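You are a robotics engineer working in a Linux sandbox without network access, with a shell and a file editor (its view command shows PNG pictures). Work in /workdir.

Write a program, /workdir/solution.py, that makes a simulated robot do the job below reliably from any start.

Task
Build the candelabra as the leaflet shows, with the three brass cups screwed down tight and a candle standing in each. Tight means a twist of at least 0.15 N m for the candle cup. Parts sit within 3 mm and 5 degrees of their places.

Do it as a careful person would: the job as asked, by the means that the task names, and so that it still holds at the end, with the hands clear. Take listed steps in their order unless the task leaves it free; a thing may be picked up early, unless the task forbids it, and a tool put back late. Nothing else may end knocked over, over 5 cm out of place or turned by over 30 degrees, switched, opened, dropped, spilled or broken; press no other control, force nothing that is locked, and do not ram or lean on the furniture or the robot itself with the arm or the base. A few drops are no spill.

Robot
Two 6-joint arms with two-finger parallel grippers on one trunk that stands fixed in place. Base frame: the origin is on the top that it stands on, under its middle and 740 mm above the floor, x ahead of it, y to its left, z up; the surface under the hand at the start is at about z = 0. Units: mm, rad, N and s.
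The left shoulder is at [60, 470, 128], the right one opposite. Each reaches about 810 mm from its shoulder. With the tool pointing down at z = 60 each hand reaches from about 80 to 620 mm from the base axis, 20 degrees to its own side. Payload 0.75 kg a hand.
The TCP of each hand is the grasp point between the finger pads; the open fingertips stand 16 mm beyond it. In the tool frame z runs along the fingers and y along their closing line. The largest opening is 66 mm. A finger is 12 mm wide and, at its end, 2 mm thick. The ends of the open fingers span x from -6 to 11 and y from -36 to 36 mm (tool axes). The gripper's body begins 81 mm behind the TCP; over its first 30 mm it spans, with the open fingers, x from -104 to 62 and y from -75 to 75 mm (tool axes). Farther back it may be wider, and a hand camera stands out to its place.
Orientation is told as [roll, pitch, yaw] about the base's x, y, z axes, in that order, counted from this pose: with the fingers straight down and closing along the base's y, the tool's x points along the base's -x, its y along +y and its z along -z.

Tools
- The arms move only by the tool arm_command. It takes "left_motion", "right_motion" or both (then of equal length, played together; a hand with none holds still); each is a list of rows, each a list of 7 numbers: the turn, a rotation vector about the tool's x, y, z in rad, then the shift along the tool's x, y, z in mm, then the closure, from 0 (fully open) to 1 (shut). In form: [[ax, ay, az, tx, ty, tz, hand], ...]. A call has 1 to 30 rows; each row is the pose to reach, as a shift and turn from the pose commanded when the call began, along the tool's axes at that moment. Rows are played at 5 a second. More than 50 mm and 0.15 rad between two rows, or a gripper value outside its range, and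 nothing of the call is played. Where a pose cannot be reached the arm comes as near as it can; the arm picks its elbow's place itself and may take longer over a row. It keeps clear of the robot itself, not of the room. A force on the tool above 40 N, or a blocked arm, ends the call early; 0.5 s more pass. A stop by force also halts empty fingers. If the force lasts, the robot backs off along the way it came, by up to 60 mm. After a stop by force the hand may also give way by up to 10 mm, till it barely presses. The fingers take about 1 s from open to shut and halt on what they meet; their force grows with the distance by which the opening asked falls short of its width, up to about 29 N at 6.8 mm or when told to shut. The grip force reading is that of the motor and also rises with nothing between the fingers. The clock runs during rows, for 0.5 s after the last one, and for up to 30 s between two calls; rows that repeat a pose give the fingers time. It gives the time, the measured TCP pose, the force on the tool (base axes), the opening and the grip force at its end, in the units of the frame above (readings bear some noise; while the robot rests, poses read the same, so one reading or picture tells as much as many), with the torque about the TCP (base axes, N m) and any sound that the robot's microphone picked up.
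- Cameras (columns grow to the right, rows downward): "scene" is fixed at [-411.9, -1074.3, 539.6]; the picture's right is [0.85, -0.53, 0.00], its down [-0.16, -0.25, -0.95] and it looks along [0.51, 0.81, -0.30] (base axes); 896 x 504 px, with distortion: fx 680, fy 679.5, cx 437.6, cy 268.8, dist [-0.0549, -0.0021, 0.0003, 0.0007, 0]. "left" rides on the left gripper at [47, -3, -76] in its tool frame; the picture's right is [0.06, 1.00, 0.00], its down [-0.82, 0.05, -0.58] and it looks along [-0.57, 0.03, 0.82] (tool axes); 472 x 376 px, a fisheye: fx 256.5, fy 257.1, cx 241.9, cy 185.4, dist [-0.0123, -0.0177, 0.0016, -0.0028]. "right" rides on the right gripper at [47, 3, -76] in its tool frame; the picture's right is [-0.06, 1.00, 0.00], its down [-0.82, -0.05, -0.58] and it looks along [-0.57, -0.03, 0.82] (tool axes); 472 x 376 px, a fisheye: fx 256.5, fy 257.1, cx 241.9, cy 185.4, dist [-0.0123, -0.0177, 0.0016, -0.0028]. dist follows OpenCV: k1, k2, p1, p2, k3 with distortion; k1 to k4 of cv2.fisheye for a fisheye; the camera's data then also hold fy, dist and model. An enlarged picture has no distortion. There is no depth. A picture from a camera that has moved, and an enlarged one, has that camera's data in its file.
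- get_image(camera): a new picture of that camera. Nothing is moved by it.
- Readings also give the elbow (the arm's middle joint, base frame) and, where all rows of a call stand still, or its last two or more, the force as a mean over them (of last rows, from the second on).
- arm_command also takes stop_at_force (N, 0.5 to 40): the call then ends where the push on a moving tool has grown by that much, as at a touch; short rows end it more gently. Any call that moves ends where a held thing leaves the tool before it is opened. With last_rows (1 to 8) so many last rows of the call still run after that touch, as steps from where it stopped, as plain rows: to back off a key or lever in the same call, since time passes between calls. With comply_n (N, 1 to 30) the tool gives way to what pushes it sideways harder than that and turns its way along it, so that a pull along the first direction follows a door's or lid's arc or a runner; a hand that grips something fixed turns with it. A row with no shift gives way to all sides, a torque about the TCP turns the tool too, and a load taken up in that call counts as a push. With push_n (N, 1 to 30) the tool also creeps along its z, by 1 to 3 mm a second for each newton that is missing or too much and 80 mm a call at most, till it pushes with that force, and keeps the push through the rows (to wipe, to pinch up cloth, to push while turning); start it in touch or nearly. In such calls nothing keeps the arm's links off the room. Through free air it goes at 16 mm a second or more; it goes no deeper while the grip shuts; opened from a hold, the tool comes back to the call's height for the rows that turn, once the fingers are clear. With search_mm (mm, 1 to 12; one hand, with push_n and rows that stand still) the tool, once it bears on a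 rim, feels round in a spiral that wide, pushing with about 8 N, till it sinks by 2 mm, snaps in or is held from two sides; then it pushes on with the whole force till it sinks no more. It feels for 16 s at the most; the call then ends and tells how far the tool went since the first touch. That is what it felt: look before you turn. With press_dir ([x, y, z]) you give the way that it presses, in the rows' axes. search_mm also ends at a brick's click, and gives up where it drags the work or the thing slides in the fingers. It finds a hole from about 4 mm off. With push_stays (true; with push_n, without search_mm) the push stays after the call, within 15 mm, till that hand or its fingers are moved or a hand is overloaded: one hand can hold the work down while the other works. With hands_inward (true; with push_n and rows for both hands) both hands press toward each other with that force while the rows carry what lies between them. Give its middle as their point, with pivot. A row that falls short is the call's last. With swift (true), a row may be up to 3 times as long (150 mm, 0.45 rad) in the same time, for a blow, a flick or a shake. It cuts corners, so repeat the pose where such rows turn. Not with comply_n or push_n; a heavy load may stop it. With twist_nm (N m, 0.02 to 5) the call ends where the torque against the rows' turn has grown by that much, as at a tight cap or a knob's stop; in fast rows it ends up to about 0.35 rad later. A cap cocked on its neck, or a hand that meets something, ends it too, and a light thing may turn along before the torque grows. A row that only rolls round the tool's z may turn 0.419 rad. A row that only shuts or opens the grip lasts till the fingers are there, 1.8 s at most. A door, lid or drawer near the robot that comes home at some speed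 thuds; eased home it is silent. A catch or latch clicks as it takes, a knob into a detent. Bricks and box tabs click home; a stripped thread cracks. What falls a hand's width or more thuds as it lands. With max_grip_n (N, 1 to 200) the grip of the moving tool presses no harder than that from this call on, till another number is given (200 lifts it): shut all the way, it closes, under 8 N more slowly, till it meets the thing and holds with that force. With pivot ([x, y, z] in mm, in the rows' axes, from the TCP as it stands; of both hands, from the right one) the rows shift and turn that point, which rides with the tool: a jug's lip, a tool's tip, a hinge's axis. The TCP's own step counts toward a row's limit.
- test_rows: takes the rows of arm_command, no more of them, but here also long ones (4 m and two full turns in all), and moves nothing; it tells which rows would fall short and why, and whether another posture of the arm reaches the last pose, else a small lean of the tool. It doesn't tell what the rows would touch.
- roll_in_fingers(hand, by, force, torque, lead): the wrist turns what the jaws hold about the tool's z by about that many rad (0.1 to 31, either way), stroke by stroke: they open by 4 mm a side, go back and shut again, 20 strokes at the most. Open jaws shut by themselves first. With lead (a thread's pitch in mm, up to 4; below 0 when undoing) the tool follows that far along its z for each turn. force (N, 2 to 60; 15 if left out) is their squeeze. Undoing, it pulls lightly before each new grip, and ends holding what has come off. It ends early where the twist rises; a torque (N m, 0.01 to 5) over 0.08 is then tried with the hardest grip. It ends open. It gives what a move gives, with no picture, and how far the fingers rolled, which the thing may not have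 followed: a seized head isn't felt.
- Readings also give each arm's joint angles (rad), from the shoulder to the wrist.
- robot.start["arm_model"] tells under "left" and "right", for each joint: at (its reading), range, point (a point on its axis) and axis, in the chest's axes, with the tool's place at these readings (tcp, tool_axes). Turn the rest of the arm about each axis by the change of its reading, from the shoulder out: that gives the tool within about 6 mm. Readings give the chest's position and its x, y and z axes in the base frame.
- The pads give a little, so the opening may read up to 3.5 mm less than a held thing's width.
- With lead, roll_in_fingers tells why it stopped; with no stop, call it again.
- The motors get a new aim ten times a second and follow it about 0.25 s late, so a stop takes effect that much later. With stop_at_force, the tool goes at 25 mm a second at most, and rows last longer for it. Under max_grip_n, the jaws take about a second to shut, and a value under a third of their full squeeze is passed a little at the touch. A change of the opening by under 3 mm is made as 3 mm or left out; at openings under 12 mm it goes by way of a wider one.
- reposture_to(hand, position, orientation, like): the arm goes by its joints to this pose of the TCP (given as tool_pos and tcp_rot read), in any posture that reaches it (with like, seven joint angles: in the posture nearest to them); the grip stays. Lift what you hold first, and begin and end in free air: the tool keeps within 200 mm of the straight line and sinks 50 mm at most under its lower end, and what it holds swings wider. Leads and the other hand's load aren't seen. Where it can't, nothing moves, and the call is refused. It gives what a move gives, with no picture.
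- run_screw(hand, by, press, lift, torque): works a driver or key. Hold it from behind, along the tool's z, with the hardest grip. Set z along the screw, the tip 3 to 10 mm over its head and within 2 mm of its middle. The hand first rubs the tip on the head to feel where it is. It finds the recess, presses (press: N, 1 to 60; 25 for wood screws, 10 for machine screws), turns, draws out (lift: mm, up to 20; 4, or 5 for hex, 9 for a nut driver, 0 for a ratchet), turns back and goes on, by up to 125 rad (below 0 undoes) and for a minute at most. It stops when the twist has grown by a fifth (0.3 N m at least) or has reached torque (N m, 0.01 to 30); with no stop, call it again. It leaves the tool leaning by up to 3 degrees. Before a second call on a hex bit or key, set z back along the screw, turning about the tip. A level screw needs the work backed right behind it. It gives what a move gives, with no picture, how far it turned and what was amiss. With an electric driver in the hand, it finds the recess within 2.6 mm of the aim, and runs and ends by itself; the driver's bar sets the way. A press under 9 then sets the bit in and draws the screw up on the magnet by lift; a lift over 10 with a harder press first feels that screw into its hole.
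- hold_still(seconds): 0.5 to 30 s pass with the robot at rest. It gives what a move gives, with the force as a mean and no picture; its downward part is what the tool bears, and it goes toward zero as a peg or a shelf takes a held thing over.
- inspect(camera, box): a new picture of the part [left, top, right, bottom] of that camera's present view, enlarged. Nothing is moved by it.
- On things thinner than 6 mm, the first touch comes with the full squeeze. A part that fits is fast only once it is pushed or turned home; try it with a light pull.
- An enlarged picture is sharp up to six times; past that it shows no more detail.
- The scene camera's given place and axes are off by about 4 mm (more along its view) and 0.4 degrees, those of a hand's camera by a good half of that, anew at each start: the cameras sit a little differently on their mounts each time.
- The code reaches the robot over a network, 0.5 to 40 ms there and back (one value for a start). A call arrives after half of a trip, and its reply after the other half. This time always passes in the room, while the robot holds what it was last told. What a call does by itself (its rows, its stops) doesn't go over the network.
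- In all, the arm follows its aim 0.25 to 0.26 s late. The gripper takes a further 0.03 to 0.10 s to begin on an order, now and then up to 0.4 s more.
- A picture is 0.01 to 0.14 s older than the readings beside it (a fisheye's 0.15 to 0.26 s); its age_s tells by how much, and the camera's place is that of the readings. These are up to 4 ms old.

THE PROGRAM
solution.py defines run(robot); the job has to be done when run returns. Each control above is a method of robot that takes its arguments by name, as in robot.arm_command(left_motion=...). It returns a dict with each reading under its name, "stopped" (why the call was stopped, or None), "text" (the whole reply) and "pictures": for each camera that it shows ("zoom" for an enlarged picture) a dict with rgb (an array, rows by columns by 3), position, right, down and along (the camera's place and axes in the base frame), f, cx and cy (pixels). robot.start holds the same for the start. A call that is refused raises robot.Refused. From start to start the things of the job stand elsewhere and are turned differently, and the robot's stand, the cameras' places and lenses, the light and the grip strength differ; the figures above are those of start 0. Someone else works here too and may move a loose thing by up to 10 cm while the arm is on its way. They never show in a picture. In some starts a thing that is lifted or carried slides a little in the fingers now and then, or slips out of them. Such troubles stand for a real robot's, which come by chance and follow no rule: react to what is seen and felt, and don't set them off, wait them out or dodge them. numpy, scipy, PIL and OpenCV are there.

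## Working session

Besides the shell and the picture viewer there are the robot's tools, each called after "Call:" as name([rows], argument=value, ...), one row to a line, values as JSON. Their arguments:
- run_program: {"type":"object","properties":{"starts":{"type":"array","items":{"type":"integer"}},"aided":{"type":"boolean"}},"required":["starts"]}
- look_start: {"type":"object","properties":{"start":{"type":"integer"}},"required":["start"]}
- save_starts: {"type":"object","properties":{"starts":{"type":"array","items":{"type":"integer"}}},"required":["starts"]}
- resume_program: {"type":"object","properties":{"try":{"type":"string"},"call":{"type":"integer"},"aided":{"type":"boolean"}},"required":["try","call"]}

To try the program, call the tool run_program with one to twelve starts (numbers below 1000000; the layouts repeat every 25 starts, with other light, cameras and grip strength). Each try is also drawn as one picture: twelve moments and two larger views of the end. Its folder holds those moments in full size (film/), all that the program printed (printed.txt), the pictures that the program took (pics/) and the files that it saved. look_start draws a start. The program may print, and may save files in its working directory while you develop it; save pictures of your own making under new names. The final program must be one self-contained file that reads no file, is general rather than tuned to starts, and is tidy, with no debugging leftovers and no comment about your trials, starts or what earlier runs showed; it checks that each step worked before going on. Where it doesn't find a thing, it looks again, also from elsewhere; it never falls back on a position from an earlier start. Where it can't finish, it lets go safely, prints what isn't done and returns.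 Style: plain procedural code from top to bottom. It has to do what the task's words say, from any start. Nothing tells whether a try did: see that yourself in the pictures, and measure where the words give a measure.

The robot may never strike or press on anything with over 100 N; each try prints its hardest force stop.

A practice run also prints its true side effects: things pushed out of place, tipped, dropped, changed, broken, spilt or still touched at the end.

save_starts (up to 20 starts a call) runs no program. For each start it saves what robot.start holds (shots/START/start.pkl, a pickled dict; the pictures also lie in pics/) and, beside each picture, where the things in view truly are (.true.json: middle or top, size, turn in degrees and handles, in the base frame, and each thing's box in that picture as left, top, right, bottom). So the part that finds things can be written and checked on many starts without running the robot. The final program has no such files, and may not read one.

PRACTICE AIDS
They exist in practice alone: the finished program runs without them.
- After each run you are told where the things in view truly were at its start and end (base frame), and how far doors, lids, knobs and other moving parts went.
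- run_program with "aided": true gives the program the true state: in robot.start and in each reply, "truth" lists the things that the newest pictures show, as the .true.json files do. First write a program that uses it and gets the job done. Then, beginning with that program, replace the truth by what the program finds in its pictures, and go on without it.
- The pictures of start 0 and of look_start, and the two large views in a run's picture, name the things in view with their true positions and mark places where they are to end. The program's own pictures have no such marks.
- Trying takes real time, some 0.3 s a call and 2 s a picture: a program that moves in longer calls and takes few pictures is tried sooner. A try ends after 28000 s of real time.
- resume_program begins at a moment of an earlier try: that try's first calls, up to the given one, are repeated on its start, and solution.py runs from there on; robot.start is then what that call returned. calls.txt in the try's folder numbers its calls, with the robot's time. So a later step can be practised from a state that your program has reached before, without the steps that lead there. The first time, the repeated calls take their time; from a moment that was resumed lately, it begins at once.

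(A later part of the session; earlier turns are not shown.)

```bash
cd /workdir; cat dev/p3.py
```

```text
# ---------------------------------------------------------------- seeing

def pixels(picture, points):
    return points[..., :2] / np.maximum(points[..., 2:], 1.0) * picture['f'] + [picture['cx'] - 0.25, picture['cy'] - 0.25]


def prepare(hand, picture):
    """Adds to a picture its colours, the robot's own dark parts and a copy in which a change of material outweighs a shadow."""
    rgb = cv2.GaussianBlur(picture['rgb'].astype(np.float32), (0, 0), 0.8) * hand['tint'].astype(np.float32)
    lit = rgb[::4, ::4, 1]
    rgb *= 115 / np.clip(np.percentile(lit[lit >= min(55, lit.max())], 50), 80, 160)
    red, green, blue = np.moveaxis(rgb + 4, 2, 0)
    cold = blue / green
    dark = (red < 80) & (cold > 0.7) & (cold < 1.15) & (blue < 1.1 * red)
    dark = cv2.morphologyEx(dark.astype(np.uint8), cv2.MORPH_OPEN, np.ones((9, 9), np.uint8))
    picture['clear'] = cv2.dilate(dark, np.ones((7, 7), np.uint8)) == 0
    gleam = np.minimum((green - 140) / 25, (0.9 - cold) / 0.05)
    picture['colours'] = np.clip(np.dstack([np.maximum((0.64 - cold) / 0.07, gleam), (cold - 0.75) / 0.1, (cold - 0.95) / 0.1]), 0, 1)
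    picture['plain'] = rgb @ np.array([[0.3, 0.5, 0.1], [-0.8, 0, 1.45], [-0.8, 1.1, 0]], np.float32).T
    picture['fields'] = {}
    return picture


def take_picture(hand, points):
    """An enlarged picture of some points (in the camera's frame), or None where they are out of view."""
    lens = hand['lens']
    aside = np.linalg.norm(points[:, :2], axis=1, keepdims=True)
    at = unit(points[:, :2]) * np.arctan2(aside, points[:, 2:]) * lens['f'] + [lens['cx'], lens['cy']]
    size = np.array(lens['rgb'].shape[1::-1])
    low, high = np.clip(at.min(0), 0, size), np.clip(at.max(0), 0, size)
    if (high - low).min() < 15:
        return None
    time.sleep(max(0.0, state.pop('unsettled', 0.0)))
    picture = state['robot'].inspect(camera=hand['side'], box=[*map(float, low), *map(float, high)])['pictures']['zoom']
    axes = camera_axes(picture) @ hand['mount'][1].T
    q = solve(hand['side'], picture['position'] - axes @ hand['mount'][0], axes, hand['joints'])
    if q is not None and np.abs(q - hand['joints']).max() < 0.05:
        note_joints(hand, q)
    return prepare(hand, picture)


def field(picture, blur):
    """Edge directions and colours of a picture, blurred, with a rim of zeros."""
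    fields = picture['fields']
    if not fields:
        gx, gy = (cv2.Sobel(picture['plain'], -1, dx, 1 - dx) / 8 for dx in (1, 0))
        twice = (gx * gx - gy * gy).sum(2) + 2j * (gx * gy).sum(2)
        strength = np.sqrt(np.abs(twice)) + 1e-6
        twice /= strength ** 2
        clear = np.clip((strength - 1.5) / 6, 0, 1)
        china = gx[..., 1] + 1j * gy[..., 1]
        china *= np.clip((np.abs(china) - 5) / 10, 0, 1) / (np.abs(china) + 1e-6)
        waves = [clear * twice, clear * twice ** 2, china]
        layers = np.dstack([part(wave) for wave in waves for part in (np.real, np.imag)] + [picture['colours']])
        fields[0] = np.pad(layers * picture['clear'][..., None], ((1, 1), (1, 1), (0, 0))).astype(np.float32)
    if blur not in fields:
        fields[blur] = cv2.GaussianBlur(fields[0], (0, 0), blur)
        fields[blur][..., :6] *= max(1.0, blur / 1.5) ** 0.7
        fields[blur][[0, -1]] = fields[blur][:, [0, -1]] = 0
    return fields[blur]


def sample(picture, thing, place, axes, others=()):
    """The visible samples of a thing at a pose in the camera's frame: points, normals in the picture and kinds."""
    own = [(shape, place + axes @ offset, axes @ turned) for shape, offset, turned in PARTS[thing['kind']]]
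    half = np.array(picture['clear'].shape[::-1]) / 2
    rows = []
    for shape, origin, turned in own:
        found = outline(shape, -turned.T @ origin, max(0.5, 5 * np.linalg.norm(origin + turned @ shape['middle']) / picture['f']))
        found[:, :9] = (found[:, :9].reshape(-1, 3) @ turned.T).reshape(-1, 9)
        found[:, :3] += origin
        rows.append(found)
    rows = np.vstack(rows)
    rows = rows[((rows[:, :3] - place) @ axes[:, 2] > thing['sunk']) & (rows[:, 2] > 15)
                & (np.abs(pixels(picture, rows[:, :3]) - half) < 1.4 * half).all(1)]
    for shape, origin, turned in own:
        rows = rows[~hidden(shape, (rows[:, :3] - origin) @ turned, -turned.T @ origin)]
    for shape, origin, turned in others:
        behind = np.where((rows[:, 9:] == 2) & (shape['rows'][:, 4] == 2).any(), 3, 1)
        rows = rows[~hidden(shape, (rows[:, :3] * behind - origin) @ turned, -turned.T @ origin)]
    at = pixels(picture, rows[:, :3])
    normal = unit(pixels(picture, rows[:, :3] + 0.01 * unit(rows[:, 3:6])) - at)[:, ::-1] * [-1, 1]
    outward = pixels(picture, rows[:, :3] + 0.01 * rows[:, 6:9]) - at
    return rows[:, :3], normal * np.where((outward * normal).sum(1) < 0, -1, 1)[:, None], rows[:, 9].astype(int)


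def in_view(picture, at, margin=4):
    inside = ((at >= margin) & (at < np.array(picture['clear'].shape[::-1]) - margin - 1)).all(-1)
    index = np.where(inside[..., None], at + 0.5, 0).astype(int)
    return inside & picture['clear'][index[..., 1], index[..., 0]], index


def search(picture, samples, cov, finest, count, budget, apart=0):
    """The best shifts of some samples within three sigmas of cov (so far apart across the view), and their scores."""
    points, normal, kind = samples
    edges, colours = np.flatnonzero(kind > 0), np.flatnonzero(kind < 0)
    chosen = np.r_[edges[::len(edges) // 130 + 1], colours[::len(colours) // 30 + 1]]
    points, kind, wave = points[chosen], kind[chosen], normal[chosen] @ [1, 1j]
    waves = [0.7 * wave ** 2 * (kind == 1), 0.3 * wave ** 4 * (kind == 1), -wave * (kind == 2)]
    weights = np.c_[np.array([part(w) for w in waves for part in (np.real, np.imag)]).T / max(1, (kind > 0).sum()),
                    0.4 * (kind[:, None] == [-1, -2, -3]) / max(1, (kind < 0).sum())].astype(np.float32)
    middle = points.mean(0)
    scale = picture['f'] / middle[2]
    ray = unit(middle)
    extent = np.linalg.norm(np.cross(points - middle, ray), axis=1).mean()
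    stretch = np.eye(3) + np.outer(ray, ray) * (np.linalg.norm(middle) / max(extent, 3.0) - 1)
    squeeze = np.linalg.inv(stretch)
    spreads, directions = np.linalg.eigh(squeeze @ cov @ squeeze.T)
    ranges, basis = 3 * np.sqrt(np.maximum(spreads, 1e-6)), stretch @ directions
    step = max(finest, 1.5 / scale)
    while np.prod(2 * np.round(ranges / step) + 1) > budget:
        step *= 1.15

    def scores(shifts):
        layers = field(picture, 2 ** max(0, round(2 * np.log2(0.6 * step * scale)) / 2))
        index = np.clip(pixels(picture, points + (shifts @ basis.T)[..., None, :]) + 1.5, 0, np.array(layers.shape[1::-1]) - 1).astype(int)
        return np.einsum('...pk,pk->...', layers[index[..., 1], index[..., 0]], weights)

    grid = np.stack(np.meshgrid(*[np.arange(-n, n + 1) for n in np.round(ranges / step)]), -1).reshape(-1, 3) * step
    value, best = scores(grid), []
    while len(best) < 3 * count and value.max() > -9:
        best.append(grid[value.argmax()])
        away = grid - best[-1]
        value[(np.abs(away).max(1) < 1.5 * step) | (np.linalg.norm(np.cross(away @ basis.T, ray), axis=1) < apart)] = -9
    best, around = np.array(best), np.stack(np.meshgrid(*[[-1, 0, 1]] * 3), -1).reshape(-1, 3)
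    while step > 1.4 * max(finest, 1.2 / scale):
        step /= 1.6
        tries = np.clip(best[:, None] + around * step, -1.3 * ranges, 1.3 * ranges)
        best = tries[np.arange(len(best)), scores(tries).argmax(1)]
    value, found = scores(best), []
    for k in np.argsort(-value):
        if all(np.abs(best[k] - best[j]).max() > step for j in found):
            found.append(k)
    return best[found[:count]] @ basis.T, value[found[:count]]


def find_edges(picture, at, normal, kind, reach):
    """For each sample, how far along its normal the likeliest edge lies and how clear that edge is."""
    offsets = np.arange(-np.ceil(reach) - 2, np.ceil(reach) + 3)
    tangent = normal[:, ::-1] * [-1, 1]
    strips = [cv2.remap(picture['plain'], ((at + side * tangent)[:, None] + normal[:, None] * offsets[:, None]).astype(np.float32),
                        None, cv2.INTER_LINEAR, borderMode=cv2.BORDER_REPLICATE) for side in (-1.5, 0, 1.5)]
    mean = sum(strips) / 3
    across, along = (mean[:, :-2] - mean[:, 2:]) / 2, (strips[2] - strips[0])[:, 2:-2] / 3
    china = (kind == 2)[:, None]
    slope = np.where(china, np.maximum(across[..., 1] - 2, 0), np.linalg.norm(across, axis=2))
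    askew = np.where(china, np.abs(along[..., 1]) / 2, np.linalg.norm(along, axis=2))
    middle = slope[:, 1:-1]
    peak = (middle >= slope[:, :-2]) & (middle > slope[:, 2:])
    offset = offsets[2:-2] + peak * 0.5 * (slope[:, :-2] - slope[:, 2:]) / np.minimum(slope[:, :-2] - 2 * middle + slope[:, 2:], -1e-6)
    clear = peak * np.clip((middle - 1) / 4, 0, 1) * np.clip(1.3 - 2 * askew / np.maximum(middle, 1e-3), 0, 1)
    best = (clear * (1 + 0.15 * np.log1p(middle)) * np.exp(-0.5 * (offset / (0.6 * reach)) ** 2)).argmax(1)
    each = np.arange(len(at))
    return offset[each, best], clear[each, best]


def fit(picture, samples, centre, move, prior, reaches):
    """Refines the shift and turn (about centre) that lays samples on the picture's edges."""
    points, normal, kind = samples
    tolerance = max(1.0, 0.22 * picture['f'] / max(centre[2], 40))
    for reach in reaches:
        moved = (points - centre) @ turn(move[3:]).T + centre + move[:3]
        at = pixels(picture, moved)
        seen, index = in_view(picture, at)
        use = seen & (kind > 0)
        if use.sum() < 25:
            return None
        q, n = moved[use], normal[use]
        offset, clear = find_edges(picture, at[use], n, kind[use], reach * tolerance)
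        slopes = picture['f'] / q[:, 2:] * np.c_[n, -(n * q[:, :2]).sum(1) / q[:, 2]]
        slopes = np.c_[slopes, np.cross(q - centre - move[:3], slopes)]
        step, sigma = np.zeros(6), 0.25 * reach * tolerance
        for _ in range(4):
            weight = clear / (1 + ((offset - slopes @ step) / sigma) ** 2) ** 2 / sigma ** 2 * min(0.15, 25 / use.sum())
            information, pull = slopes.T @ (slopes * weight[:, None]), slopes.T @ (weight * offset)
            step = np.linalg.solve(information + prior, pull - prior @ move)
        move = np.r_[move[:3] + step[:3], turn_of(turn(step[3:]) @ turn(move[3:]))]
    hits = np.exp(-((offset - slopes @ step) / (1.1 * tolerance)) ** 4) * np.clip(clear * 4, 0, 1)
    tinted = seen & (kind < 0)
    colour = (picture['colours'][index[tinted, 1], index[tinted, 0], -kind[tinted] - 1].sum() + 2) / (tinted.sum() + 3)
    quality = hits.sum() / (use.sum() + 8) * min(1.0, 0.25 + colour * 1.4)
    return dict(move=move, information=information, pull=pull - information @ step, quality=quality,
                share=use.sum() / (kind > 0).sum(), surprise=move @ prior @ move, hits=hits, at=at[use])


def solids(frame, which):
    """The turned shapes of some things, as seen from a frame."""
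    origin, view = pose_of(frame)
    found = []
    for thing in which:
        place, axes = pose_of(thing)
        found += [(shape, view.T @ (place + axes @ offset - origin), view.T @ axes @ turned) for shape, offset, turned in PARTS[thing['kind']]]
    return found


def middle_of(thing):
    return PARTS[thing['kind']][0][0]['middle']


def first_guesses(picture, samples, centre, cov, extent):
    """Likely shifts and turns of some samples about centre, and how rough they are in mm."""
    spreads, turns = np.linalg.eigh(cov[3:, 3:])
    along = cov[:, 3:] @ turns[:, -1] / spreads[-1]
    count = min(6, int(np.sqrt(spreads[-1]) * extent))
    step = 2.5 * np.sqrt(spreads[-1]) / (count + 0.5)
    rest = cov - np.outer(along, along) * (spreads[-1] - (step / 2) ** 2) * (count > 0)
    wobble = 0.4 * extent * np.sqrt(np.linalg.eigvalsh(rest[3:, 3:])[-2:].mean())
    guesses = []
    for k in range(-count, count + 1):
        move = along * k * step
        turned = (samples[0] - centre) @ turn(move[3:]).T + centre + move[:3]
        shifts, scores = search(picture, (turned, *samples[1:]), rest[:3, :3] + 0.5 * np.eye(3), wobble, 2 if count else 4, 2500 if count else 5000)
        guesses += [(score - 0.02 * (k / (count + 0.5)) ** 2, move + rest[:, :3] @ np.linalg.solve(rest[:3, :3], shift))
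                    for shift, score in zip(shifts, scores)]
    return [move for _, move in sorted(guesses, key=lambda guess: -guess[0])[:4 + count // 2]], wobble


def match(hand, picture, thing, point):
    """The best fit of a thing in a picture of one of its points, near where it is believed to be."""
    centre, axes, slopes = relative(thing, hand['camera'], point)
    if thing['kind'] != 'arm':
        slopes[3:] -= np.outer(axes[:, 2], axes[:, 2] @ slopes[3:])
    cov = slopes @ state['cov'] @ slopes.T + np.diag([0.3] * 3 + [0.003] * 3) ** 2
    others = solids(hand['camera'], [other for other in things if other is not thing])
    samples = sample(picture, thing, centre - axes @ point, axes, others if np.trace(cov[:3, :3]) < 15 ** 2 else ())
    if (samples[2] > 0).sum() < 25:
        return None
    extent = np.sqrt(((samples[0] - centre) ** 2).sum(1).mean())
    moves, wobble = first_guesses(picture, samples, centre, cov, extent)
    prior, wide = np.linalg.inv(cov * 2), np.clip(3 * wobble * picture['f'] / max(centre[2], 40), 4, 14)

    def best_of(fits):
        return max(filter(None, fits), key=lambda f: f['quality'] * min(1, 0.6 + f['share']) - 0.003 * f['surprise'], default=None)

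    def resample(move):
        turned = turn(move[3:]) @ axes
        points, normal, kind = sample(picture, thing, centre + move[:3] - turned @ point, turned, others)
        return (points - centre - move[:3]) @ turn(move[3:]) + centre, normal, kind

    best = best_of([fit(picture, resample(move) if np.linalg.norm(move * [1, 1, 1, 80, 80, 80]) > 5 else samples, centre, move, prior,
                        (wide, 0.7 * wide, 4, 3, 2)) for move in moves])
    if best is None:
        return None
    samples = resample(best['move'])
    depth = np.r_[unit(centre), 0, 0, 0] * 1.5 * centre[2] * np.linalg.norm(centre) / picture['f'] / extent
    best = best_of([fit(picture, samples, centre, best['move'] + k * depth, prior, (3, 2.5, 2, 2)) for k in (0, -1, 1, -2, 2)])
    if best is not None:
        best.update(point=point, place=centre + best['move'][:3], axes=turn(best['move'][3:]) @ axes)
    return best


def accept(hand, thing, found):
    """Takes a fit into the filter, with an allowance for the errors that all its edges share."""
    values, vectors = np.linalg.eigh(found['information'])
    values = np.maximum(values, 1e-9)
    weights = np.sqrt(values)[:, None] * vectors.T
    ray, far = unit(found['place']), np.linalg.norm(found['place'])
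    bias, radius = 0.05 + 0.0004 * far, PARTS[thing['kind']][0][0]['rows'][:, 0].max()
    shared = np.diag([bias] * 3 + [0.002] * 3) ** 2
    shared[:3, :3] += np.outer(ray, ray) * (far * max(0.004, bias / radius)) ** 2
    whiten = np.linalg.inv(np.linalg.cholesky(np.eye(6) + weights @ shared @ weights.T))
    learn(thing, hand['camera'], found['point'], found['place'], found['axes'], whiten @ weights,
          whiten @ (vectors.T @ found['pull'] / np.sqrt(values)))


def picture_of(hand, thing, point, reach):
    centre, axes, slopes = relative(thing, hand['camera'], point)
    margin = 5 + 3 * np.sqrt(np.linalg.eigvalsh((slopes @ state['cov'] @ slopes.T)[:3, :3]))[1]
    corners = np.r_[np.eye(3), -np.eye(3)]
    points = [origin + turned[:, 2] * z + corners * (r + margin) for shape, origin, turned in solids(hand['camera'], [thing])
              for r, *ends in shape['slabs'] for z in ends]
    return take_picture(hand, centre + corners * (reach + margin) if reach else np.vstack(points)) if centre[2] > 20 else None


def see(hand, thing, point=None, reach=0, learning=True):
    """Looks at a thing, or at what lies within reach of one of its points; gives how well it fits there, or 0."""
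    point = middle_of(thing) if point is None else point
    picture = picture_of(hand, thing, point, reach)
    found = picture and match(hand, picture, thing, point)
    good = bool(found) and found['quality'] > 0.47 and found['surprise'] < 25
    trace('see', hand, thing, picture, found, good)  #DEV
    if good and learning:
        accept(hand, thing, found)
    return found['quality'] if good else 0
```

```bash
cd /workdir; cat dev/p4.py
```

```text
# ---------------------------------------------------------------- room to move

def disc(origin, axis, radius, low, high):
    return [*origin, *axis, radius, low, high]


def rod_between(start, end, radius):
    return disc(start, unit(end - start), radius, -radius / 2, np.linalg.norm(end - start) + radius / 2)


def discs_of(frame, which):
    return [disc(origin, axes[:, 2], *slab) for shape, origin, axes in solids(frame, which) for slab in shape['slabs']]


def hand_balls(gap):
    """Balls (x, y, z, radius) that fill the gripper, in the tool's frame."""
    balls = [(54, 0, -86, 14), (0, 0, -125, 36), (0, 0, -165, 36), (0, 0, -200, 36)]
    balls += [(x, y, z, 24) for x, z in ((-55, -128), (-90, -120)) for y in (-14, 14)]
    balls += [(x, y, -92, 15) for x in (-16, 14) for y in range(-62, 63, 31)]
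    for sign in (1, -1):
        for z in (15, 11, 6, 0, -7, -15, -25, -37, -52):
            radius, wide = 1 + (15 - z) * 0.19, 6 + (15 - z) * 0.33
            balls += [(x * (wide - radius), sign * (gap / 2 + radius), z, radius) for x in (-1, 0, 1)]
    return np.array(balls, float)


# The robot's own guard keeps the gripper's rails and camera this far from the arm's base.
GUARDED = np.array([(x, y, -92, 49) for x in (-16, 14) for y in (-62, 62)] + [(54, 0, -86, 22)], float)


def carried(hand):
    return [thing for thing in things if thing['on'] is hand]


def balls_of(shapes):
    """Balls that cover some turned shapes."""
    balls = []
    for shape, origin, axes in shapes:
        for radius, low, high in shape['slabs']:
            size = min(radius, 5.0)
            for z in np.arange(low + min(size, (high - low) / 2), high, 12):
                for angle in np.arange(0, 6.2, np.pi / 4 if radius > 5 else 7):
                    balls.append((*origin + axes @ [(radius - size) * np.cos(angle), (radius - size) * np.sin(angle), z], size))
    return np.array(balls).reshape(-1, 4)


def laden_balls(hand):
    return np.r_[hand_balls(hand['gap']), balls_of(solids(hand, carried(hand)))]


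def base_discs(hand):
    return [disc(SHOULDERS[hand['side']], UP, 80, -128, -35), disc(SHOULDERS[hand['side']], UP, 55, -40, 40)]


def surroundings(hand, skip=()):
    """Everything that a hand must keep off, as discs."""
    discs = [disc(np.zeros(3), UP, 2000, -50, 0), disc(np.zeros(3), UP, 55, 0, 500), *state['fixtures']]
    discs += discs_of(None, [thing for thing in things if thing['on'] is not hand and not any(thing is s for s in skip)])
    for other in hands.values():
        place, axes, points, _ = chain(other['side'], other['joints'])
        discs += base_discs(other)
        if other is not hand:
            discs += [rod_between(points[0], points[2], 55), rod_between(points[2], points[3], 40),
                      disc(place, axes[:, 2], 62, -78, 16), disc(place, axes[:, 2], 80, -235, -78),
                      disc(place - 75 * axes[:, 0], axes[:, 2], 45, -152, -98)]
    return np.array(discs)


def gaps(balls, discs):
    offset = balls[:, None, :3] - discs[:, :3]
    height = np.einsum('bdk,dk->bd', offset, discs[:, 3:6])
    aside = np.sqrt(np.maximum(np.einsum('bdk,bdk->bd', offset, offset) - height ** 2, 0)) - discs[:, 6]
    above = np.maximum(discs[:, 7] - height, height - discs[:, 8])
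    return (np.hypot(np.maximum(aside, 0), np.maximum(above, 0)) + np.minimum(np.maximum(aside, above), 0)).min(1) - balls[:, 3]


def clearance(hand, q, balls, discs):
    """The room left round a hand (with these balls) and its forearm, at joint readings q."""
    place, axes, points, _ = chain(hand['side'], true_joints(hand, q))
    placed = np.c_[balls[:, :3] @ axes.T + place + hand['error'][12:], balls[:, 3]]
    forearm = np.c_[np.linspace(points[2], points[3], 7), np.full(7, 34)]
    read_place, read_axes = chain(hand['side'], q)[:2]
    guarded = np.c_[GUARDED[:, :3] @ read_axes.T + read_place, GUARDED[:, 3]]
    return min(gaps(np.r_[placed, forearm], discs).min(), gaps(placed, np.array([rod_between(points[0], points[2], 45)])).min(),
               gaps(guarded, np.array(base_discs(hand))).min())


def joints_for(hand, place, axes, near=None):
    """The joint readings at which the tool truly has this pose, or None."""
    error = true_joints(hand, 0)
    q = solve(hand['side'], place - hand['error'][12:], axes, np.array([0, 0, 0, 0, 1.5, 0]) if near is None else near + error)
    return None if q is None or (q - error < LOWEST).any() or (q - error > HIGHEST).any() else q - error


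def strain(q):
    """How awkward a posture is: stretched out, folded up, or with a straight or wound-up wrist."""
    if q is None:
        return np.inf
    return ((max(0, 1.0 - q[2]) * 3) ** 2 + (max(0, q[2] - 2.4) * 4) ** 2 + (max(0, 0.7 - q[4]) * 3) ** 2
            + (max(0, q[4] - 1.9) * 4) ** 2 + (q[3] / 1.2) ** 2 + (max(0, abs(q[5]) - 2) * 1.5) ** 2)


# ---------------------------------------------------------------- moving

DEAD_BAND = np.array([1.2, 1.5, 2, 1.5, 1.5, 4]) * 1e-3
STICKING = np.array([0, 0, 2, 6, 6, 6]) * 1e-3


class Stuck(Exception):
    """A step can't be finished as planned."""


def take_reply(reply):
    for side, hand in hands.items():
        q = read_joints(reply, side)
        finer = solve(side, *read_pose(reply, side), q)
        note_joints(hand, q if finer is None or np.abs(finer - q).max() > 0.004 else finer)
        hand.update(reply=reply, gap=reply[side + '_finger_gap'])
    state['unsettled'] = 0.45


def reset_aim(hand):
    hand['aim'] = read_pose(hand['reply'], hand['side'])


def send(hand, poses, **options):
    """Plays commanded poses, and tells whether all were played."""
    for first in range(0, len(poses), 20):
        place, axes = hand['aim']
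        part = poses[first:first + 20]
        rows = [[*map(float, turn_of(axes.T @ a)), *map(float, axes.T @ (p - place)), float(hand['closure'])] for p, a in part]
        reply = state['robot'].arm_command(**{hand['side'] + '_motion': rows}, **options)
        take_reply(reply)
        hand['aim'] = part[-1]
        trace('sent', hand, reply)  #DEV
        played = not reply['stopped'] and reply['text'].startswith('t:')
        if not played:
            reset_aim(hand)
        for thing in carried(hand):
            if hand['gap'] < 0.5 * GRIPS[thing['kind']][0] or 'left the tool' in str(reply['stopped']):
                lose(thing)
                raise Stuck('the %s slipped out of the fingers' % thing['kind'])
        if not played:
            return False
    return True


def lag(side, q):
    """By how much each joint's command has to lead it for the arm's weight, and by how much more or less for friction."""
    _, axes, points, joint_axes = chain(side, q)
    levers = (np.cross(points[3] + axes @ [-20, 0, 100] - points, -UP) * joint_axes).sum(1)
    return -levers * [0, 4.4e-5, 3.6e-5, 7e-5, 3e-5, 0], np.array([2.2, 0.03 * max(levers[1], 200), 5, 2.5, 2.5, 2.5]) * 1e-3


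def follow(hand, path, pace, touching=False, **options):
    """Moves through joint readings at pace mm a row, leading each joint by its lag."""
    side, before = hand['side'], hand['joints']
    start = solve(side, *hand['aim'], before)
    commands, last, way = [before if start is None else start], before, np.zeros(6)
    for q in path:
        moves = np.abs(q - last) > DEAD_BAND
        way, last = np.where(moves, np.sign(q - last), way), np.where(moves, q, last)
        sag, friction = lag(side, last)
        commands.append(last + sag + friction * way)
    fine = np.vstack([np.linspace(a, b, 1 + int(np.abs(b - a).max() / 0.03), endpoint=False) for a, b in zip(commands, commands[1:])] + commands[-1:])
    poses = [chain(side, q)[:2] for q in fine]
    way_along = np.cumsum([0] + [max(np.linalg.norm(b[0] - a[0]), 330 * np.linalg.norm(turn_of(a[1].T @ b[1])), 1e-6) for a, b in zip(poses, poses[1:])])
    stops = [0.0]
    while stops[-1] < way_along[-1]:
        stops.append(stops[-1] + min(pace, 6 + stops[-1], max(min(pace, 4), 0.55 * (way_along[-1] - stops[-1]))))
    done = send(hand, [chain(side, [np.interp(s, way_along, column) for column in fine.T])[:2] for s in stops[1:]], **options)
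    if done and not touching:
        lead = commands[-1] - hand['joints']
        slid = np.abs(hand['joints'] - before) > 0.004
        stuck = friction + STICKING
        expected = np.where(slid & (way != 0), 0.4 * lead + 0.6 * (sag + friction * way), np.clip(lead, sag - stuck, sag + stuck))
        hand['aim'] = chain(side, hand['joints'] + expected)[:2]
    trace('follow', hand, path[-1], commands[-1], way, touching)  #DEV
    return done


def slopes_at(hand, point):
    """How a point that rides on the tool moves with each joint."""
    points, axes = chain(hand['side'], true_joints(hand, hand['joints']))[2:]
    return np.cross(axes, point - hand['error'][12:] - points).T


def nudge(hand, point, shift, counted, joints, **options):
    """Shifts such a point along the counted axes with only some joints; their friction holds the others."""
    q = hand['joints'].copy()
    q[joints] += np.linalg.lstsq(slopes_at(hand, point)[np.ix_(counted, joints)], shift[counted], rcond=None)[0]
    return follow(hand, [q], 4, **options)


def straight(hand, start, end, near):
    """Joint readings along a straight line between two tool poses, or None."""
    swing = turn_of(end[1] @ start[1].T)
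    count = 1 + int(max(np.linalg.norm(end[0] - start[0]) / 8, np.linalg.norm(swing) / 0.05))
    path = [near]
    for part in np.arange(1, count + 1) / count:
        path.append(joints_for(hand, start[0] + (end[0] - start[0]) * part, turn(swing * part) @ start[1], path[-1]))
        if path[-1] is None or np.abs(path[-1] - path[-2]).max() > 0.5:
            return None
    return path[1:]


def glide(hand, place, axes, pace=15, **options):
    path = straight(hand, pose_of(hand), (place, axes), hand['joints'])
    if path is None:
        raise Stuck('a pose is out of reach')
    return follow(hand, path, pace, **options)


def shift_by(hand, shift, pace=20):
    """Shifts the tool in a straight line, as far as the arm reaches."""
    place, axes = pose_of(hand)
    for part in (1, 0.75, 0.5, 0.25):
        path = straight(hand, (place, axes), (place + shift * part, axes), hand['joints'])
        if path is not None and path[-1][2] > min(0.4, hand['joints'][2]):
            return follow(hand, path, pace)
    return False


def travel(hand, goal):
    """Goes to joint readings by a way that keeps clear of everything."""
    if goal is None:
        raise Stuck('a pose is out of reach')
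    balls, discs, start = laden_balls(hand), surroundings(hand), hand['joints']
    ends = [(chain(hand['side'], q)[0], clearance(hand, q, balls, discs)) for q in (start, goal)]

    def length(a, b):
        return np.linalg.norm((b - a) * [500, 450, 350, 200, 200, 100])

    def free(a, b, margin):
        for part in sorted(np.linspace(0, 1, 3 + int(length(a, b) / 18))[1:], key=lambda p: abs(p - 0.5)):
            q = a + (b - a) * part
            place = chain(hand['side'], q)[0]
            if clearance(hand, q, balls, discs) < min(margin, *[room - 2 + margin / 230 * np.linalg.norm(place - end) for end, room in ends]):
                return False
        return True

    def exits(q):
        """Postures straight above, and straight behind, a posture."""
        place, axes = chain(hand['side'], true_joints(hand, q))[:2]
        shifts = [UP * height for height in (40, 90, 150, 220)] + [-axes[:, 2] * back for back in (40, 90)]
        return [q] + [found for shift in shifts if (found := joints_for(hand, place + hand['error'][12:] + shift, axes, q)) is not None]

    random, firsts, lasts = np.random.default_rng(0), exits(start), exits(goal)
    ways = [[]] + [[a, b] for a in firsts for b in lasts]
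    for _ in range(200):
        middle = start + (goal - start) * random.random() + random.normal(size=6) * [0.2, 0.35, 0.3, 0.2, 0.3, 0.2] - [0, 0.2, 0, 0, 0, 0]
        ways.append([random.choice(firsts), np.clip(middle, LOWEST, HIGHEST), random.choice(lasts)])
    ways.sort(key=lambda way: sum(map(length, [start] + way, way + [goal])))
    for margin in (28, 14):
        for way in ways:
            if all(free(a, b, margin) for a, b in zip([start] + way, way + [goal])):
                trace('note', 'way', margin, len(way), [round(room) for _, room in ends])  #DEV
                if not follow(hand, way + [goal], 30 if carried(hand) else 40) and hand['reply']['stopped']:
                    raise Stuck('the way was blocked')
                return True
    raise Stuck('there is no free way')


def set_fingers(hand, gap, **options):
    hand['closure'] = float(np.clip(1 - gap / 66, 0, 1))
    send(hand, [hand['aim']] * 3, **options)


def leaning(heading, tilt, roll=0.0):
    """Tool axes that point down, leaned by tilt toward a heading."""
    return about_z(heading) @ about_y(-tilt) @ DOWN @ about_z(roll)


def go_and_view(hand, point, distance, floor=0, wish=(0.0, 0.0, 0.0)):
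    """Brings the hand's camera to where it sees a point, with the tool above a floor and near a wished heading, tilt and roll."""
    balls, discs = laden_balls(hand), surroundings(hand)
    sight = hand['camera']['axes'] @ [0, -0.34, 0.94]
    outward = np.arctan2(*(point - SHOULDERS[hand['side']])[1::-1])
    options = []
    for aside in np.arange(-1.8, 1.9, 0.3):
        for tilt in np.arange(-0.45, 1.25, 0.15):
            for far in (1, 1.25, 1.5):
                axes = leaning(outward + aside, tilt, wish[2])
                place = point - axes @ (sight * distance * far + hand['camera']['place'])
                q = joints_for(hand, place, axes)
                if q is not None and place[2] > floor:
                    options.append((strain(q) + 1.5 * (aside - wish[0]) ** 2 + 3 * (tilt - wish[1]) ** 2 + 4 * (far - 1), q))
    for _, q in sorted(options, key=lambda option: option[0])[:150]:
        if clearance(hand, q, balls, discs) > 30:
            return travel(hand, q)
    return False


def park(hand):
    side = np.sign(SHOULDERS[hand['side']][1])
    travel(hand, joints_for(hand, np.array([270, 400 * side, 330]), leaning(-0.3 * side, 0.2)))


def other_hand(hand):
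    return hands['right' if hand['side'] == 'left' else 'left']
```

```bash
cd /workdir; cat dev/p5.py
```

```text
# ---------------------------------------------------------------- finding things

# How high a kind's underside lies while it waits, and what it rests on (radius, top over that underside).
RESTS = {'foot': (0, []), 'stem': (12, [(80, 0)]), 'collar': (12, [(60, 0)]), 'arm': (40, [(10, 0), (110, -28)]),
         'pan': (12, [(65, 0)]), 'cup': (12, [(60, 0)]), 'candle': (8, [(36, 22)])}
# By how many quarter turns a kind may be tipped over after a fall.
TIPPED = {'foot': (0,), 'stem': (0, 1, 2), 'collar': (0, 1), 'arm': (1,), 'pan': (0, 2), 'cup': (0, 1, 2), 'candle': (0, 1)}
QUARTER = np.pi / 2


def point_of(frame, point):
    place, axes = pose_of(frame)
    return place + axes @ point


def quarters(thing):
    return round(np.arccos(np.clip(pose_of(thing)[1][2, 2], -1, 1)) / QUARTER)


def tipped(kind, heading, angle):
    """The axes of a thing whose top is tipped toward a heading; the brass arm lies flat."""
    return about_z(heading) @ about_y(angle) @ about_z(QUARTER * (kind == 'arm'))


def resting_poses(thing):
    """The ways in which a thing may rest: its axes and the height of its origin."""
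    kind = thing['kind']
    poses = [(about_z(yaw), RESTS[kind][0]) for yaw in np.arange(14) * np.pi / 14] if kind == 'arm' else []
    if not thing['astray'] or kind == 'foot':
        return poses or [(thing['axes'] if kind == 'foot' else np.eye(3), RESTS[kind][0])]
    for count in TIPPED[kind]:
        headings = np.arange(0, 6.2, np.pi / (14 if kind in ('arm', 'candle') else 8)) if count == 1 else [0]
        poses += [(axes, 6 - underside(kind, axes)) for axes in (tipped(kind, heading, count * QUARTER) for heading in headings)]
    return poses


def strangers(thing):
    return [other for other in things if not part_of(other, thing)]


def overlaps(thing):
    """Whether a thing's believed place is taken by another thing."""
    middle, others = point_of(thing, middle_of(thing)), strangers(thing)
    if any(other['kind'] == thing['kind'] and np.linalg.norm(point_of(other, middle_of(other)) - middle) < 32 for other in others):
        return True
    return bool(others) and gaps(np.array([[*middle, 6]]), np.array(discs_of(None, others)))[0] < 0


def covered(hand, picture, thing):
    """Whether known things would hide much of a thing from the camera."""
    place, axes, _ = relative(thing, hand['camera'])
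    alone, behind = (len(sample(picture, thing, place, axes, others)[0]) for others in ((), solids(hand['camera'], strangers(thing))))
    return behind < 0.6 * alone


def candidates(hand, picture, thing, around):
    """Where in a picture a thing may rest, within 150 mm of a point: (score, place, axes), best first."""
    origin, view = pose_of(hand['camera'])
    spread = view.T @ np.diag([24, 24, 4]) ** 2 @ view
    poses, found = resting_poses(thing), []
    for axes, height in poses:
        for offset in [(0, 0)] + [115 * about_z(k * np.pi / 3)[:2, 0] for k in range(6)]:
            place = np.array([*np.add(around, offset) - (axes @ middle_of(thing))[:2], height])
            samples = sample(picture, thing, view.T @ (place - origin), view.T @ axes)
            if len(samples[0]) > 25:
                finest, count, budget = (3, 2, 2500) if thing['kind'] == 'arm' else (2, 3, 5000) if len(poses) > 2 or thing['kind'] == 'foot' else (1, 5, 9000)
                shifts, scores = search(picture, samples, spread, finest, count, budget, 12)
                found += [(score, place + view @ shift, axes) for shift, score in zip(shifts, scores)]
    return sorted(found, key=lambda option: -option[0])


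def suppose(hand, thing, place, axes):
    """Takes a thing to be roughly where the hand's camera has just shown it."""
    settle(thing, None, place, axes, [1e-3] * 3 + [0.003, 0.003, 1e-3])
    tied = np.eye(len(state['cov']))
    tied[thing['at'].start + np.array([0, 1, 2, 5])] = np.linalg.solve(lever(place, np.eye(3)), slopes_of(hand['camera']))[[0, 1, 2, 5]]
    state['cov'] = tied @ state['cov'] @ tied.T
    loosen(thing, [3, 3, 8, 0, 0, 0], pose_of(hand['camera'])[1])
    tilt = 0.1 * (thing['astray'] and thing['kind'] != 'foot')
    loosen(thing, [0, 0, 0, tilt, tilt, 0.12 * (thing['kind'] == 'arm' or quarters(thing) == 1)], about=place + axes @ middle_of(thing))


def rests_well(thing):
    """Tells whether a thing that was just seen lies as high as it should, and takes that height in."""
    kind, place, axes = thing['kind'], thing['place'], thing['axes']
    on_table = thing['astray'] and kind != 'foot' and (kind != 'arm' or quarters(thing) > 0)
    height, sigma = (6 - underside(kind, axes), 6) if on_table else (RESTS[kind][0], 0.3 if kind == 'foot' else 4)
    if abs(place[2] - height) > 6 + sigma + 3 * np.sqrt(state['cov'][thing['at'], thing['at']][2, 2]):
        return False
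    learn(thing, None, np.zeros(3), np.array([*place[:2], height]), axes, np.eye(1, 6, 2) / sigma)
    return True


def spot(hand, picture, thing, options):
    """Checks likely poses of a thing in enlarged pictures and keeps the first that holds; after a fall, the best."""
    checked = [(0, np.full(3, np.inf), np.eye(3))]
    while options and options[0][0] > 0.3 and len(checked) < 7 and (thing['astray'] or not checked[-1][0]):
        score, place, axes = options.pop(0)
        if any(np.linalg.norm(place - other) < 12 and np.trace(axes.T @ turned) > 2.8 for _, other, turned in checked):
            continue
        suppose(hand, thing, place, axes)
        if not overlaps(thing) and not covered(hand, picture, thing):
            trace('note', f'try {thing["kind"]} {score:.2f} at {place.round()} {axes[:, 2]}')  #DEV
            checked.append((see(hand, thing, learning=False), place, axes))
    quality, place, axes = max(checked, key=lambda check: check[0])
    if not quality:
        return False
    suppose(hand, thing, place, axes)
    return see(hand, thing) and not overlaps(thing) and not covered(hand, picture, thing) and rests_well(thing)


def wide_picture(hand, station):
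    origin, view = pose_of(hand['camera'])
    ring = [np.array([*station, 30]) + about_z(angle)[:, 0] * 210 for angle in np.arange(0, 6.2, np.pi / 4)]
    return take_picture(hand, (np.array(ring) - origin) @ view)


def near(point, reach):
    return [thing for thing in things if thing['on'] is None and np.linalg.norm((pose_of(thing)[0] - point)[:2]) < reach]


def survey(hand, wanted, stations):
    """Looks from one station after another, and from either side in turn, until all wanted things are found."""
    side = np.sign(SHOULDERS[hand['side']][1])
    for number, station in enumerate(stations):
        if all(map(known, wanted)):
            return
        if not go_and_view(hand, np.array([*station, 0.0]), 370, 290, (0.5 * side * (-1) ** number, -0.2, 0)):
            continue
        picture, options = wide_picture(hand, station), {}
        trace('wide', hand, picture, station)  #DEV
        for thing in wanted:
            if picture and not known(thing):
                thing['sunk'] = 30 if thing['kind'] == 'candle' and not thing['astray'] else -99
                if thing['kind'] not in options:
                    options[thing['kind']] = candidates(hand, picture, thing, station)
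                if spot(hand, picture, thing, options[thing['kind']]):
                    things.append(thing)
    for thing in wanted:
        if not known(thing):
            raise Stuck('a %s was not found' % thing['kind'])


def around(point):
    """Stations from which to search round a point, the near ones first."""
    offsets = [(0, 0), (0, 0), (0, 130), (0, -130), (130, 0), (-130, 0), (130, 220), (130, -220), (-100, 220), (-100, -220), (0, 0)]
    return [np.add(point[:2], offset) for offset in offsets]


def check_ends(hand, thing):
    """Looks closely at a thing that has fallen, and makes sure which end is its top."""
    middle = point_of(thing, middle_of(thing))
    go_and_view(hand, middle, 200, 60)
    level = unit(np.cross(UP, thing['axes'][:, 2 if quarters(thing) == 1 else 0]))
    flip = turn(np.pi * np.cross(level, thing['axes'][:, 2])) if quarters(thing) == 1 else turn(np.pi * level)
    poses = [(thing['place'], thing['axes']), (middle + flip @ (thing['place'] - middle), flip @ thing['axes'])]
    qualities = []
    for pose in poses[:1 if thing['kind'] in ('arm', 'collar', 'foot') else 2]:
        suppose(hand, thing, *pose)
        qualities.append(see(hand, thing, learning=False))
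    suppose(hand, thing, *poses[np.argmax(qualities)])
    if not see(hand, thing):
        raise Stuck('the %s is not where it seemed to be' % thing['kind'])
    if thing['kind'] == 'collar' and quarters(thing) == 2:
        thing.update(place=point_of(thing, 2 * middle_of(thing)), axes=thing['axes'] @ about_y(np.pi))


def find_again(hand, thing):
    """Searches round the place where a thing was last believed to be."""
    place, axes = pose_of(thing)
    go_and_view(hand, place * [1, 1, 0], 370, 290, (0, -0.2, 0))
    forget(thing)
    try:
        survey(hand, [thing], around(place)[:None if thing['astray'] else 4])
    except Stuck:
        settle(thing, None, place, axes, [30, 30, 5, 0.01, 0.01, 0.1])
        lose(thing)
        raise
    if thing['astray']:
        check_ends(hand, thing)
    base = [*point_of(thing, middle_of(thing))[:2], thing['place'][2] + underside(thing['kind'], thing['axes']) + 6, 0]
    state['fixtures'] = [fixture for fixture in state['fixtures'] if gaps(np.array([base]), np.array([fixture]))[0] > 0
                         or thing['kind'] in ('arm', 'candle') and not thing['astray']]


def calibrate(hand, point, floor, wishes):
    """Looks at the things round a point from several postures, which shows how the arm differs from its readings."""
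    for wish in wishes:
        if go_and_view(hand, point, 250, floor, wish):
            for thing in near(point, 140):
                see(hand, thing)


def note_rests(waiting):
    """Adds what the waiting things stand on to the obstacles."""
    for thing in waiting:
        state['fixtures'] += [disc(pose_of(thing)[0], UP, radius, -60, top) for radius, top in RESTS[thing['kind']][1]]


def note_leaflet(cups):
    """Keeps the hands off the leaflet, which leans back just behind the row of cups."""
    front, face = max(pose_of(cup)[0][0] for cup in cups) + 50, about_y(0.33)
    state['fixtures'] += [disc([front, y, 0] + face[:, 2] * 140, face[:, 0], 145, 0, 60) for y in range(250, 551, 75)]


def note_pegs(cups, stem, arm):
    """Adds the trays' pegs, which hardly show against the wood: one in front of each cup, and one in line with the stem."""
    row = sorted((pose_of(cup)[0] for cup in cups), key=lambda place: place[1])
    along = pose_of(arm)[1][:, 0]
    pegs = [place + 84 * np.cross(UP, unit(row[-1] - row[0])) for place in row]
    pegs.append(pose_of(stem)[0] + 108 * along * np.sign(along @ (pose_of(arm)[0] - pose_of(stem)[0])))
    state['fixtures'] += [disc(peg, UP, 7, 0, 11) for peg in pegs]
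```

```bash
cd /workdir; sed -n 1,270p dev/p6.py
```

```text
# ---------------------------------------------------------------- taking and putting down

# For each kind: its width, how high on it the pads bear, how far beyond the TCP on the fingers, and the tool's tilts.
GRIPS = {'foot': (8, 135, 5, (0, 0.2, 0.4, 0.6)), 'stem': (52, 36, 3, (0.45, 0.6, 0.75)), 'collar': (28, 8.5, 11.5, (0.3, 0.45, 0.6)),
         'arm': (26, 19, 5, (0.3, 0.45, 0.6)), 'pan': (52, 10, 11, (0, -0.2, -0.4)), 'cup': (29, 24, 6, (0,)),
         'candle': (21, 58, 3, (0.6, 0.72, 0.85))}
SPINS = [about_z(angle) for angle in np.arange(0, 2 * np.pi, np.pi / 16)]


def tool_for(hold, place, axes, back=0):
    """The tool pose that has a thing with this hold (its pose in the tool's frame) at a place and axes, or so far short of it."""
    tool = axes @ hold[1].T
    return place - tool @ (hold[0] + UP * back), tool


def hold_of(thing):
    return thing['place'], thing['axes']


def open_gap(thing):
    return min(66, GRIPS[thing['kind']][0] + 16)


def best_placing(hand, thing, hold, targets, lift):
    """Of some target poses for a thing, the one that the hand serves best, also lift mm higher: its cost and the pose."""
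    balls, discs = hand_balls(open_gap(thing)), surroundings(hand, [thing])
    square = np.eye(3) if thing['kind'] == 'arm' else about_z(np.arctan2(*hold[1][1, :2]))
    options = []
    for place, axes in targets:
        postures = [joints_for(hand, *tool_for(hold, place + UP * height, axes @ square)) for height in (0, lift)]
        cost = max(map(strain, postures))
        if thing['kind'] == 'cup' and cost < np.inf and place[2] > 100:
            cost += (postures[0][5] + 2) ** 2
        options.append((cost, (place, axes @ square), postures))
    best = np.inf, None
    for cost, pose, postures in sorted(options, key=lambda option: option[0]):
        if cost >= best[0]:
            break
        room = min(clearance(hand, q, balls, discs) for q in postures)
        if room > 0.5 and cost + 6 / (room + 1) < best[0]:
            best = cost + 6 / (room + 1), pose
    return best


def holds(thing, tilt):
    """The ways to hold a thing with the tool at a tilt to its axis, the closing line level and the fingertips off the ground."""
    height, depth = GRIPS[thing['kind']][1:3]
    axes, headings = pose_of(thing)[1], np.arange(0, 2 * np.pi, np.pi / 12)
    if quarters(thing) == 1:
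        headings = [np.arctan2(-axes[2, 1], -axes[2, 0])]
        height, depth = (28, 13) if thing['kind'] == 'arm' else (height, depth)
    for heading in headings:
        grip = leaning(heading, tilt).T
        up = grip @ axes[2]
        tips = height * axes[2, 2] + (16 - depth) * up[2] - 6 * abs(up[0]) - underside(thing['kind'], axes)
        yield UP * depth - grip @ UP * height - up * max(0, 1.4 - tips), grip


def plan_grip(hand, thing, tilts, targets, lift):
    """The hold with which the hand can both take a thing and bring it to one of the targets, or None."""
    balls, discs = np.r_[hand_balls(open_gap(thing)), hand_balls(GRIPS[thing['kind']][0] + 4)], surroundings(hand)
    above_tips = hand_balls(open_gap(thing))
    above_tips = above_tips[above_tips[:, 2] < -5]
    best = np.inf, None
    for tilt in tilts:
        placing = None
        for hold in holds(thing, tilt):
            postures = [joints_for(hand, *tool_for(hold, *pose_of(thing), back)) for back in (0, 25, 60)]
            cost = max(map(strain, postures)) + 15 * max(0, -tilt)
            if cost >= best[0] or min(clearance(hand, q, balls, discs) for q in postures) < -1.5:
                continue
            room = min(clearance(hand, q, above_tips, discs) for q in postures)
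            if placing is None or thing['kind'] == 'arm':
                placing = best_placing(hand, thing, hold, targets, lift)[0]
            if room > 2 and cost + 15 / room + placing < best[0]:
                best = cost + 15 / room + placing, hold
    trace('note', f'grip {thing["kind"]} q{quarters(thing)} cost {best[0]:.1f}', best[1] and np.degrees(np.arccos(-best[1][1][2, 2])))  #DEV
    return best[1]


def home_in(hand, goal, tolerance, tries=6):
    """Brings the tool within a tolerance of a pose (given by a function, as the belief may change); gives up where it is held back."""
    ahead = [np.inf, np.inf]
    for _ in range(tries):
        (place, axes), (wanted, wanted_axes) = pose_of(hand), goal()
        miss, square = (wanted - place) @ axes, np.linalg.norm(turn_of(axes @ wanted_axes.T)) < 0.03
        trace('note', '   home', miss, np.degrees(turn_of(axes @ wanted_axes.T)))  #DEV
        ahead.append(miss[2])
        level = square and abs(miss[2]) < 0.7 + 1.2 * tolerance
        if level and np.linalg.norm(miss[:2]) < tolerance:
            return True
        if min(ahead[-2:]) > 3 and ahead[-1] > 0.7 * ahead[-3] > 2:
            break
        if level and np.linalg.norm(miss) < 4:
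            nudge(hand, place, wanted - place, [0, 1, 2], [3, 4])
        elif not glide(hand, wanted, wanted_axes) and hand['reply']['stopped']:
            break
    return False


def arrive(hand, goal, tolerance):
    """Homes in on a pose, with a second try, and tells whether the tool is at least near it."""
    return any(home_in(hand, goal, tolerance, tries) or np.linalg.norm(goal()[0] - pose_of(hand)[0]) < 3 for tries in (6, 2)
               if tries == 6 or not hand['reply']['stopped'])


def allow_slip(thing, amount):
    """A held thing may slide between the pads and swing about the line that joins them; the arm may also turn on its hub."""
    loosen(thing, np.array([1, 0.2, 1, 0.005, 0.03, 0.005]) * amount, about=UP * GRIPS[thing['kind']][2])
    loosen(thing, [0, 0, 0, 0, 0, 0.1 * amount * (thing['kind'] == 'arm')], thing['axes'])


def allow_nudges(amount=1.0):
    """The candelabra may have slid a little, and its arm may have swung."""
    for thing in things:
        if thing['fitted']:
            sigmas = {'foot': [1.5, 1.5, 0, 0, 0, 0.01], 'arm': [0.1, 0.1, 0.05, 0.004, 0.004, 0.04]}
            loosen(thing, np.array(sigmas.get(thing['kind'], [0.1, 0.1, 0.05, 0.002, 0.002, 0])) * amount)


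def sighted(hand, thing, point=None, reach=0):
    """Sees a thing; where it is not as expected, looks again and allows for more of an unseen move."""
    lean = 0.01 if thing['kind'] == 'candle' or thing['astray'] and thing['kind'] != 'foot' else 0.003
    for amount in (0, 2, 5):
        if thing['on'] is hand:
            allow_slip(thing, amount)
        elif thing['fitted']:
            allow_nudges(amount)
        else:
            loosen(thing, np.array([1.5, 1.5, 0.3, lean, lean, 0.03]) * amount)
        if see(hand, thing, point, reach):
            return True
    return False


def find(hand, thing, point=None, reach=0):
    if not sighted(hand, thing, point, reach):
        raise Stuck('the %s is not where it was expected' % thing['kind'])


def take(hand, thing, tilts, targets, lift):
    """Takes a thing and lifts it clear of its rest; tells whether there was a hold that also serves one of the targets."""
    def goal(back):
        return tool_for(hold, *pose_of(thing), back)

    hold = plan_grip(hand, thing, tilts, targets, lift)
    if hold is None:
        return False
    set_fingers(hand, open_gap(thing))
    travel(hand, joints_for(hand, *goal(60)))
    find(hand, thing)
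    home_in(hand, lambda: goal(28), 2.5, 2)
    find(hand, thing)
    arrived = arrive(hand, lambda: goal(0), 1.2)
    if arrived:
        find(hand, thing)
    if not (arrived and arrive(hand, lambda: goal(0), 0.8 if thing['kind'] == 'cup' else 1.2)):
        tcp, tool = goal(0)
        if quarters(thing) != 1:
            state['fixtures'] += [disc(tcp + tool @ [0, sign * open_gap(thing) / 2, 16], UP, 3, -8, 3) for sign in (1, -1)]
        raise Stuck('the hand does not get to the %s' % thing['kind'])
    set_fingers(hand, 0)
    trace('note', 'gap', hand['gap'], hand['reply'][hand['side'] + '_grip_force'])  #DEV
    if abs(hand['gap'] + 1 - GRIPS[thing['kind']][0]) > 4:
        raise Stuck('the %s is not between the pads' % thing['kind'])
    hand_over(thing, hand)
    loosen(thing, [0.7, 1.5, 0.7, 0.012, 0.012, 0.012])
    allow_slip(thing, 1)
    see(hand, thing)
    trace('note', 'hold', thing['place'] - hold[0], np.degrees(turn_of(thing['axes'] @ hold[1].T)))  #DEV
    shift_by(hand, UP * 34, 8)
    allow_slip(thing, 1)
    thing['sunk'] = -99
    find(hand, thing)
    trace('note', 'hold', thing['place'] - hold[0], np.degrees(turn_of(thing['axes'] @ hold[1].T)))  #DEV
    return True


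def back_off(hand):
    shift_by(hand, -45 * pose_of(hand)[1][:, 2], 15)


def let_go(hand, thing, on):
    hand_over(thing, on)
    set_fingers(hand, open_gap(thing) - 4)
    back_off(hand)


def put_down(hand, thing, targets):
    """Sets the held thing on the table in one of the target poses."""
    def goal(height):
        return tool_for(hold_of(thing), pose[0] + UP * height, pose[1])

    pose = best_placing(hand, thing, hold_of(thing), targets, 25)[1]
    if pose is None:
        raise Stuck('there is no room to put the %s down' % thing['kind'])
    travel(hand, joints_for(hand, *goal(25)))
    allow_slip(thing, 1)
    sighted(hand, thing)
    home_in(hand, lambda: goal(6), 3, 3)
    glide(hand, *goal(-5), 4, touching=True)
    let_go(hand, thing, None)
    settle(thing, None, [*thing['place'][:2], pose[0][2]], pose[1], [4, 4, 0.2, 0.002, 0.002, 0.01])


def free_spots(hand, thing, angle):
    """Poses on free table in easy reach of a hand, for a thing tipped by an angle; a lying one lies across that reach."""
    balls, discs, targets = balls_of(PARTS[thing['kind']]), surroundings(hand, [thing])[1:], []
    asides = (-1.7, -1.3, -0.9, 0.9, 1.3, 1.7) if 1 < angle < 2 else np.arange(0, 6.2, np.pi / 4)
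    for spot in (np.array([x, y, 0]) for x in range(130, 391, 26) for y in range(-160, 201, 30)):
        outward = (spot - SHOULDERS[hand['side']])[:2]
        for aside in asides if np.linalg.norm(outward) < 525 else ():
            axes = tipped(thing['kind'], np.arctan2(*outward[::-1]) + aside, angle)
            place = spot - axes @ middle_of(thing) * [1, 1, 0] - UP * underside(thing['kind'], axes)
            targets.append((gaps(np.c_[balls[:, :3] @ axes.T + place, balls[:, 3]], discs).min(), place, axes))
    roomiest = max(target[0] for target in targets)
    return [(place, axes) for room, place, axes in targets if room > max(10, min(45, roomiest - 15))]


def set_right(hand, thing):
    """Gives a thing that can't be taken as it lies a quarter turn toward upright, or else a better place."""
    count = quarters(thing)
    ways = [(count * QUARTER - np.array([0.6, 0.7, 0.8]), (count - 1) * (QUARTER - 0.15))] if count and thing['kind'] != 'arm' else []
    ways.append((count * QUARTER + np.array([0, 0.35, -0.35, 0.7]), count * QUARTER))
    for helper in (hand, other_hand(hand)):
        if helper is not hand:
            park(hand)
        for tilts, angle in ways:
            targets = free_spots(hand, thing, angle)
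            if take(helper, thing, tilts, targets, 25):
                put_down(helper, thing, targets)
                thing['astray'] = True
                if helper is not hand:
                    park(helper)
                return find_again(hand, thing)
    raise Stuck('there is no room to grip the %s' % thing['kind'])


def fetch(hand, thing, targets, lift):
    """Takes a thing in a hold that serves one of the targets, setting it right first where need be."""
    for _ in range(4):
        tilts = (GRIPS[thing['kind']][3], () if thing['kind'] in ('pan', 'cup') else (0.7, 0.85, 1.0), ())[quarters(thing)]
        if take(hand, thing, tilts, targets, lift):
            return
        set_right(hand, thing)
    raise Stuck('the %s does not come to lie right' % thing['kind'])


# ---------------------------------------------------------------- fitting

def find_candelabra(hand):
    """Looks where the candelabra stands now, and how its arm is turned."""
    foot = state['foot']
    loosen(foot, [12, 12, 0, 0, 0, 0.03])
    if not (known(foot) and go_and_view(hand, point_of(foot, UP * 70), 280, 250, (0, 0.3, 0)) and see(hand, foot)):
        find_again(hand, foot)
    for thing in things:
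        if thing['fitted'] and thing['kind'] == 'arm':
            loosen(thing, [0, 0, 0, 0, 0, 0.08])
            find(hand, thing)


def look_at_frame(hand):
    """Takes a look at the parts that carry the others."""
    for thing in things:
        if thing['fitted'] and thing['kind'] in ('foot', 'arm'):
            see(hand, thing)
```

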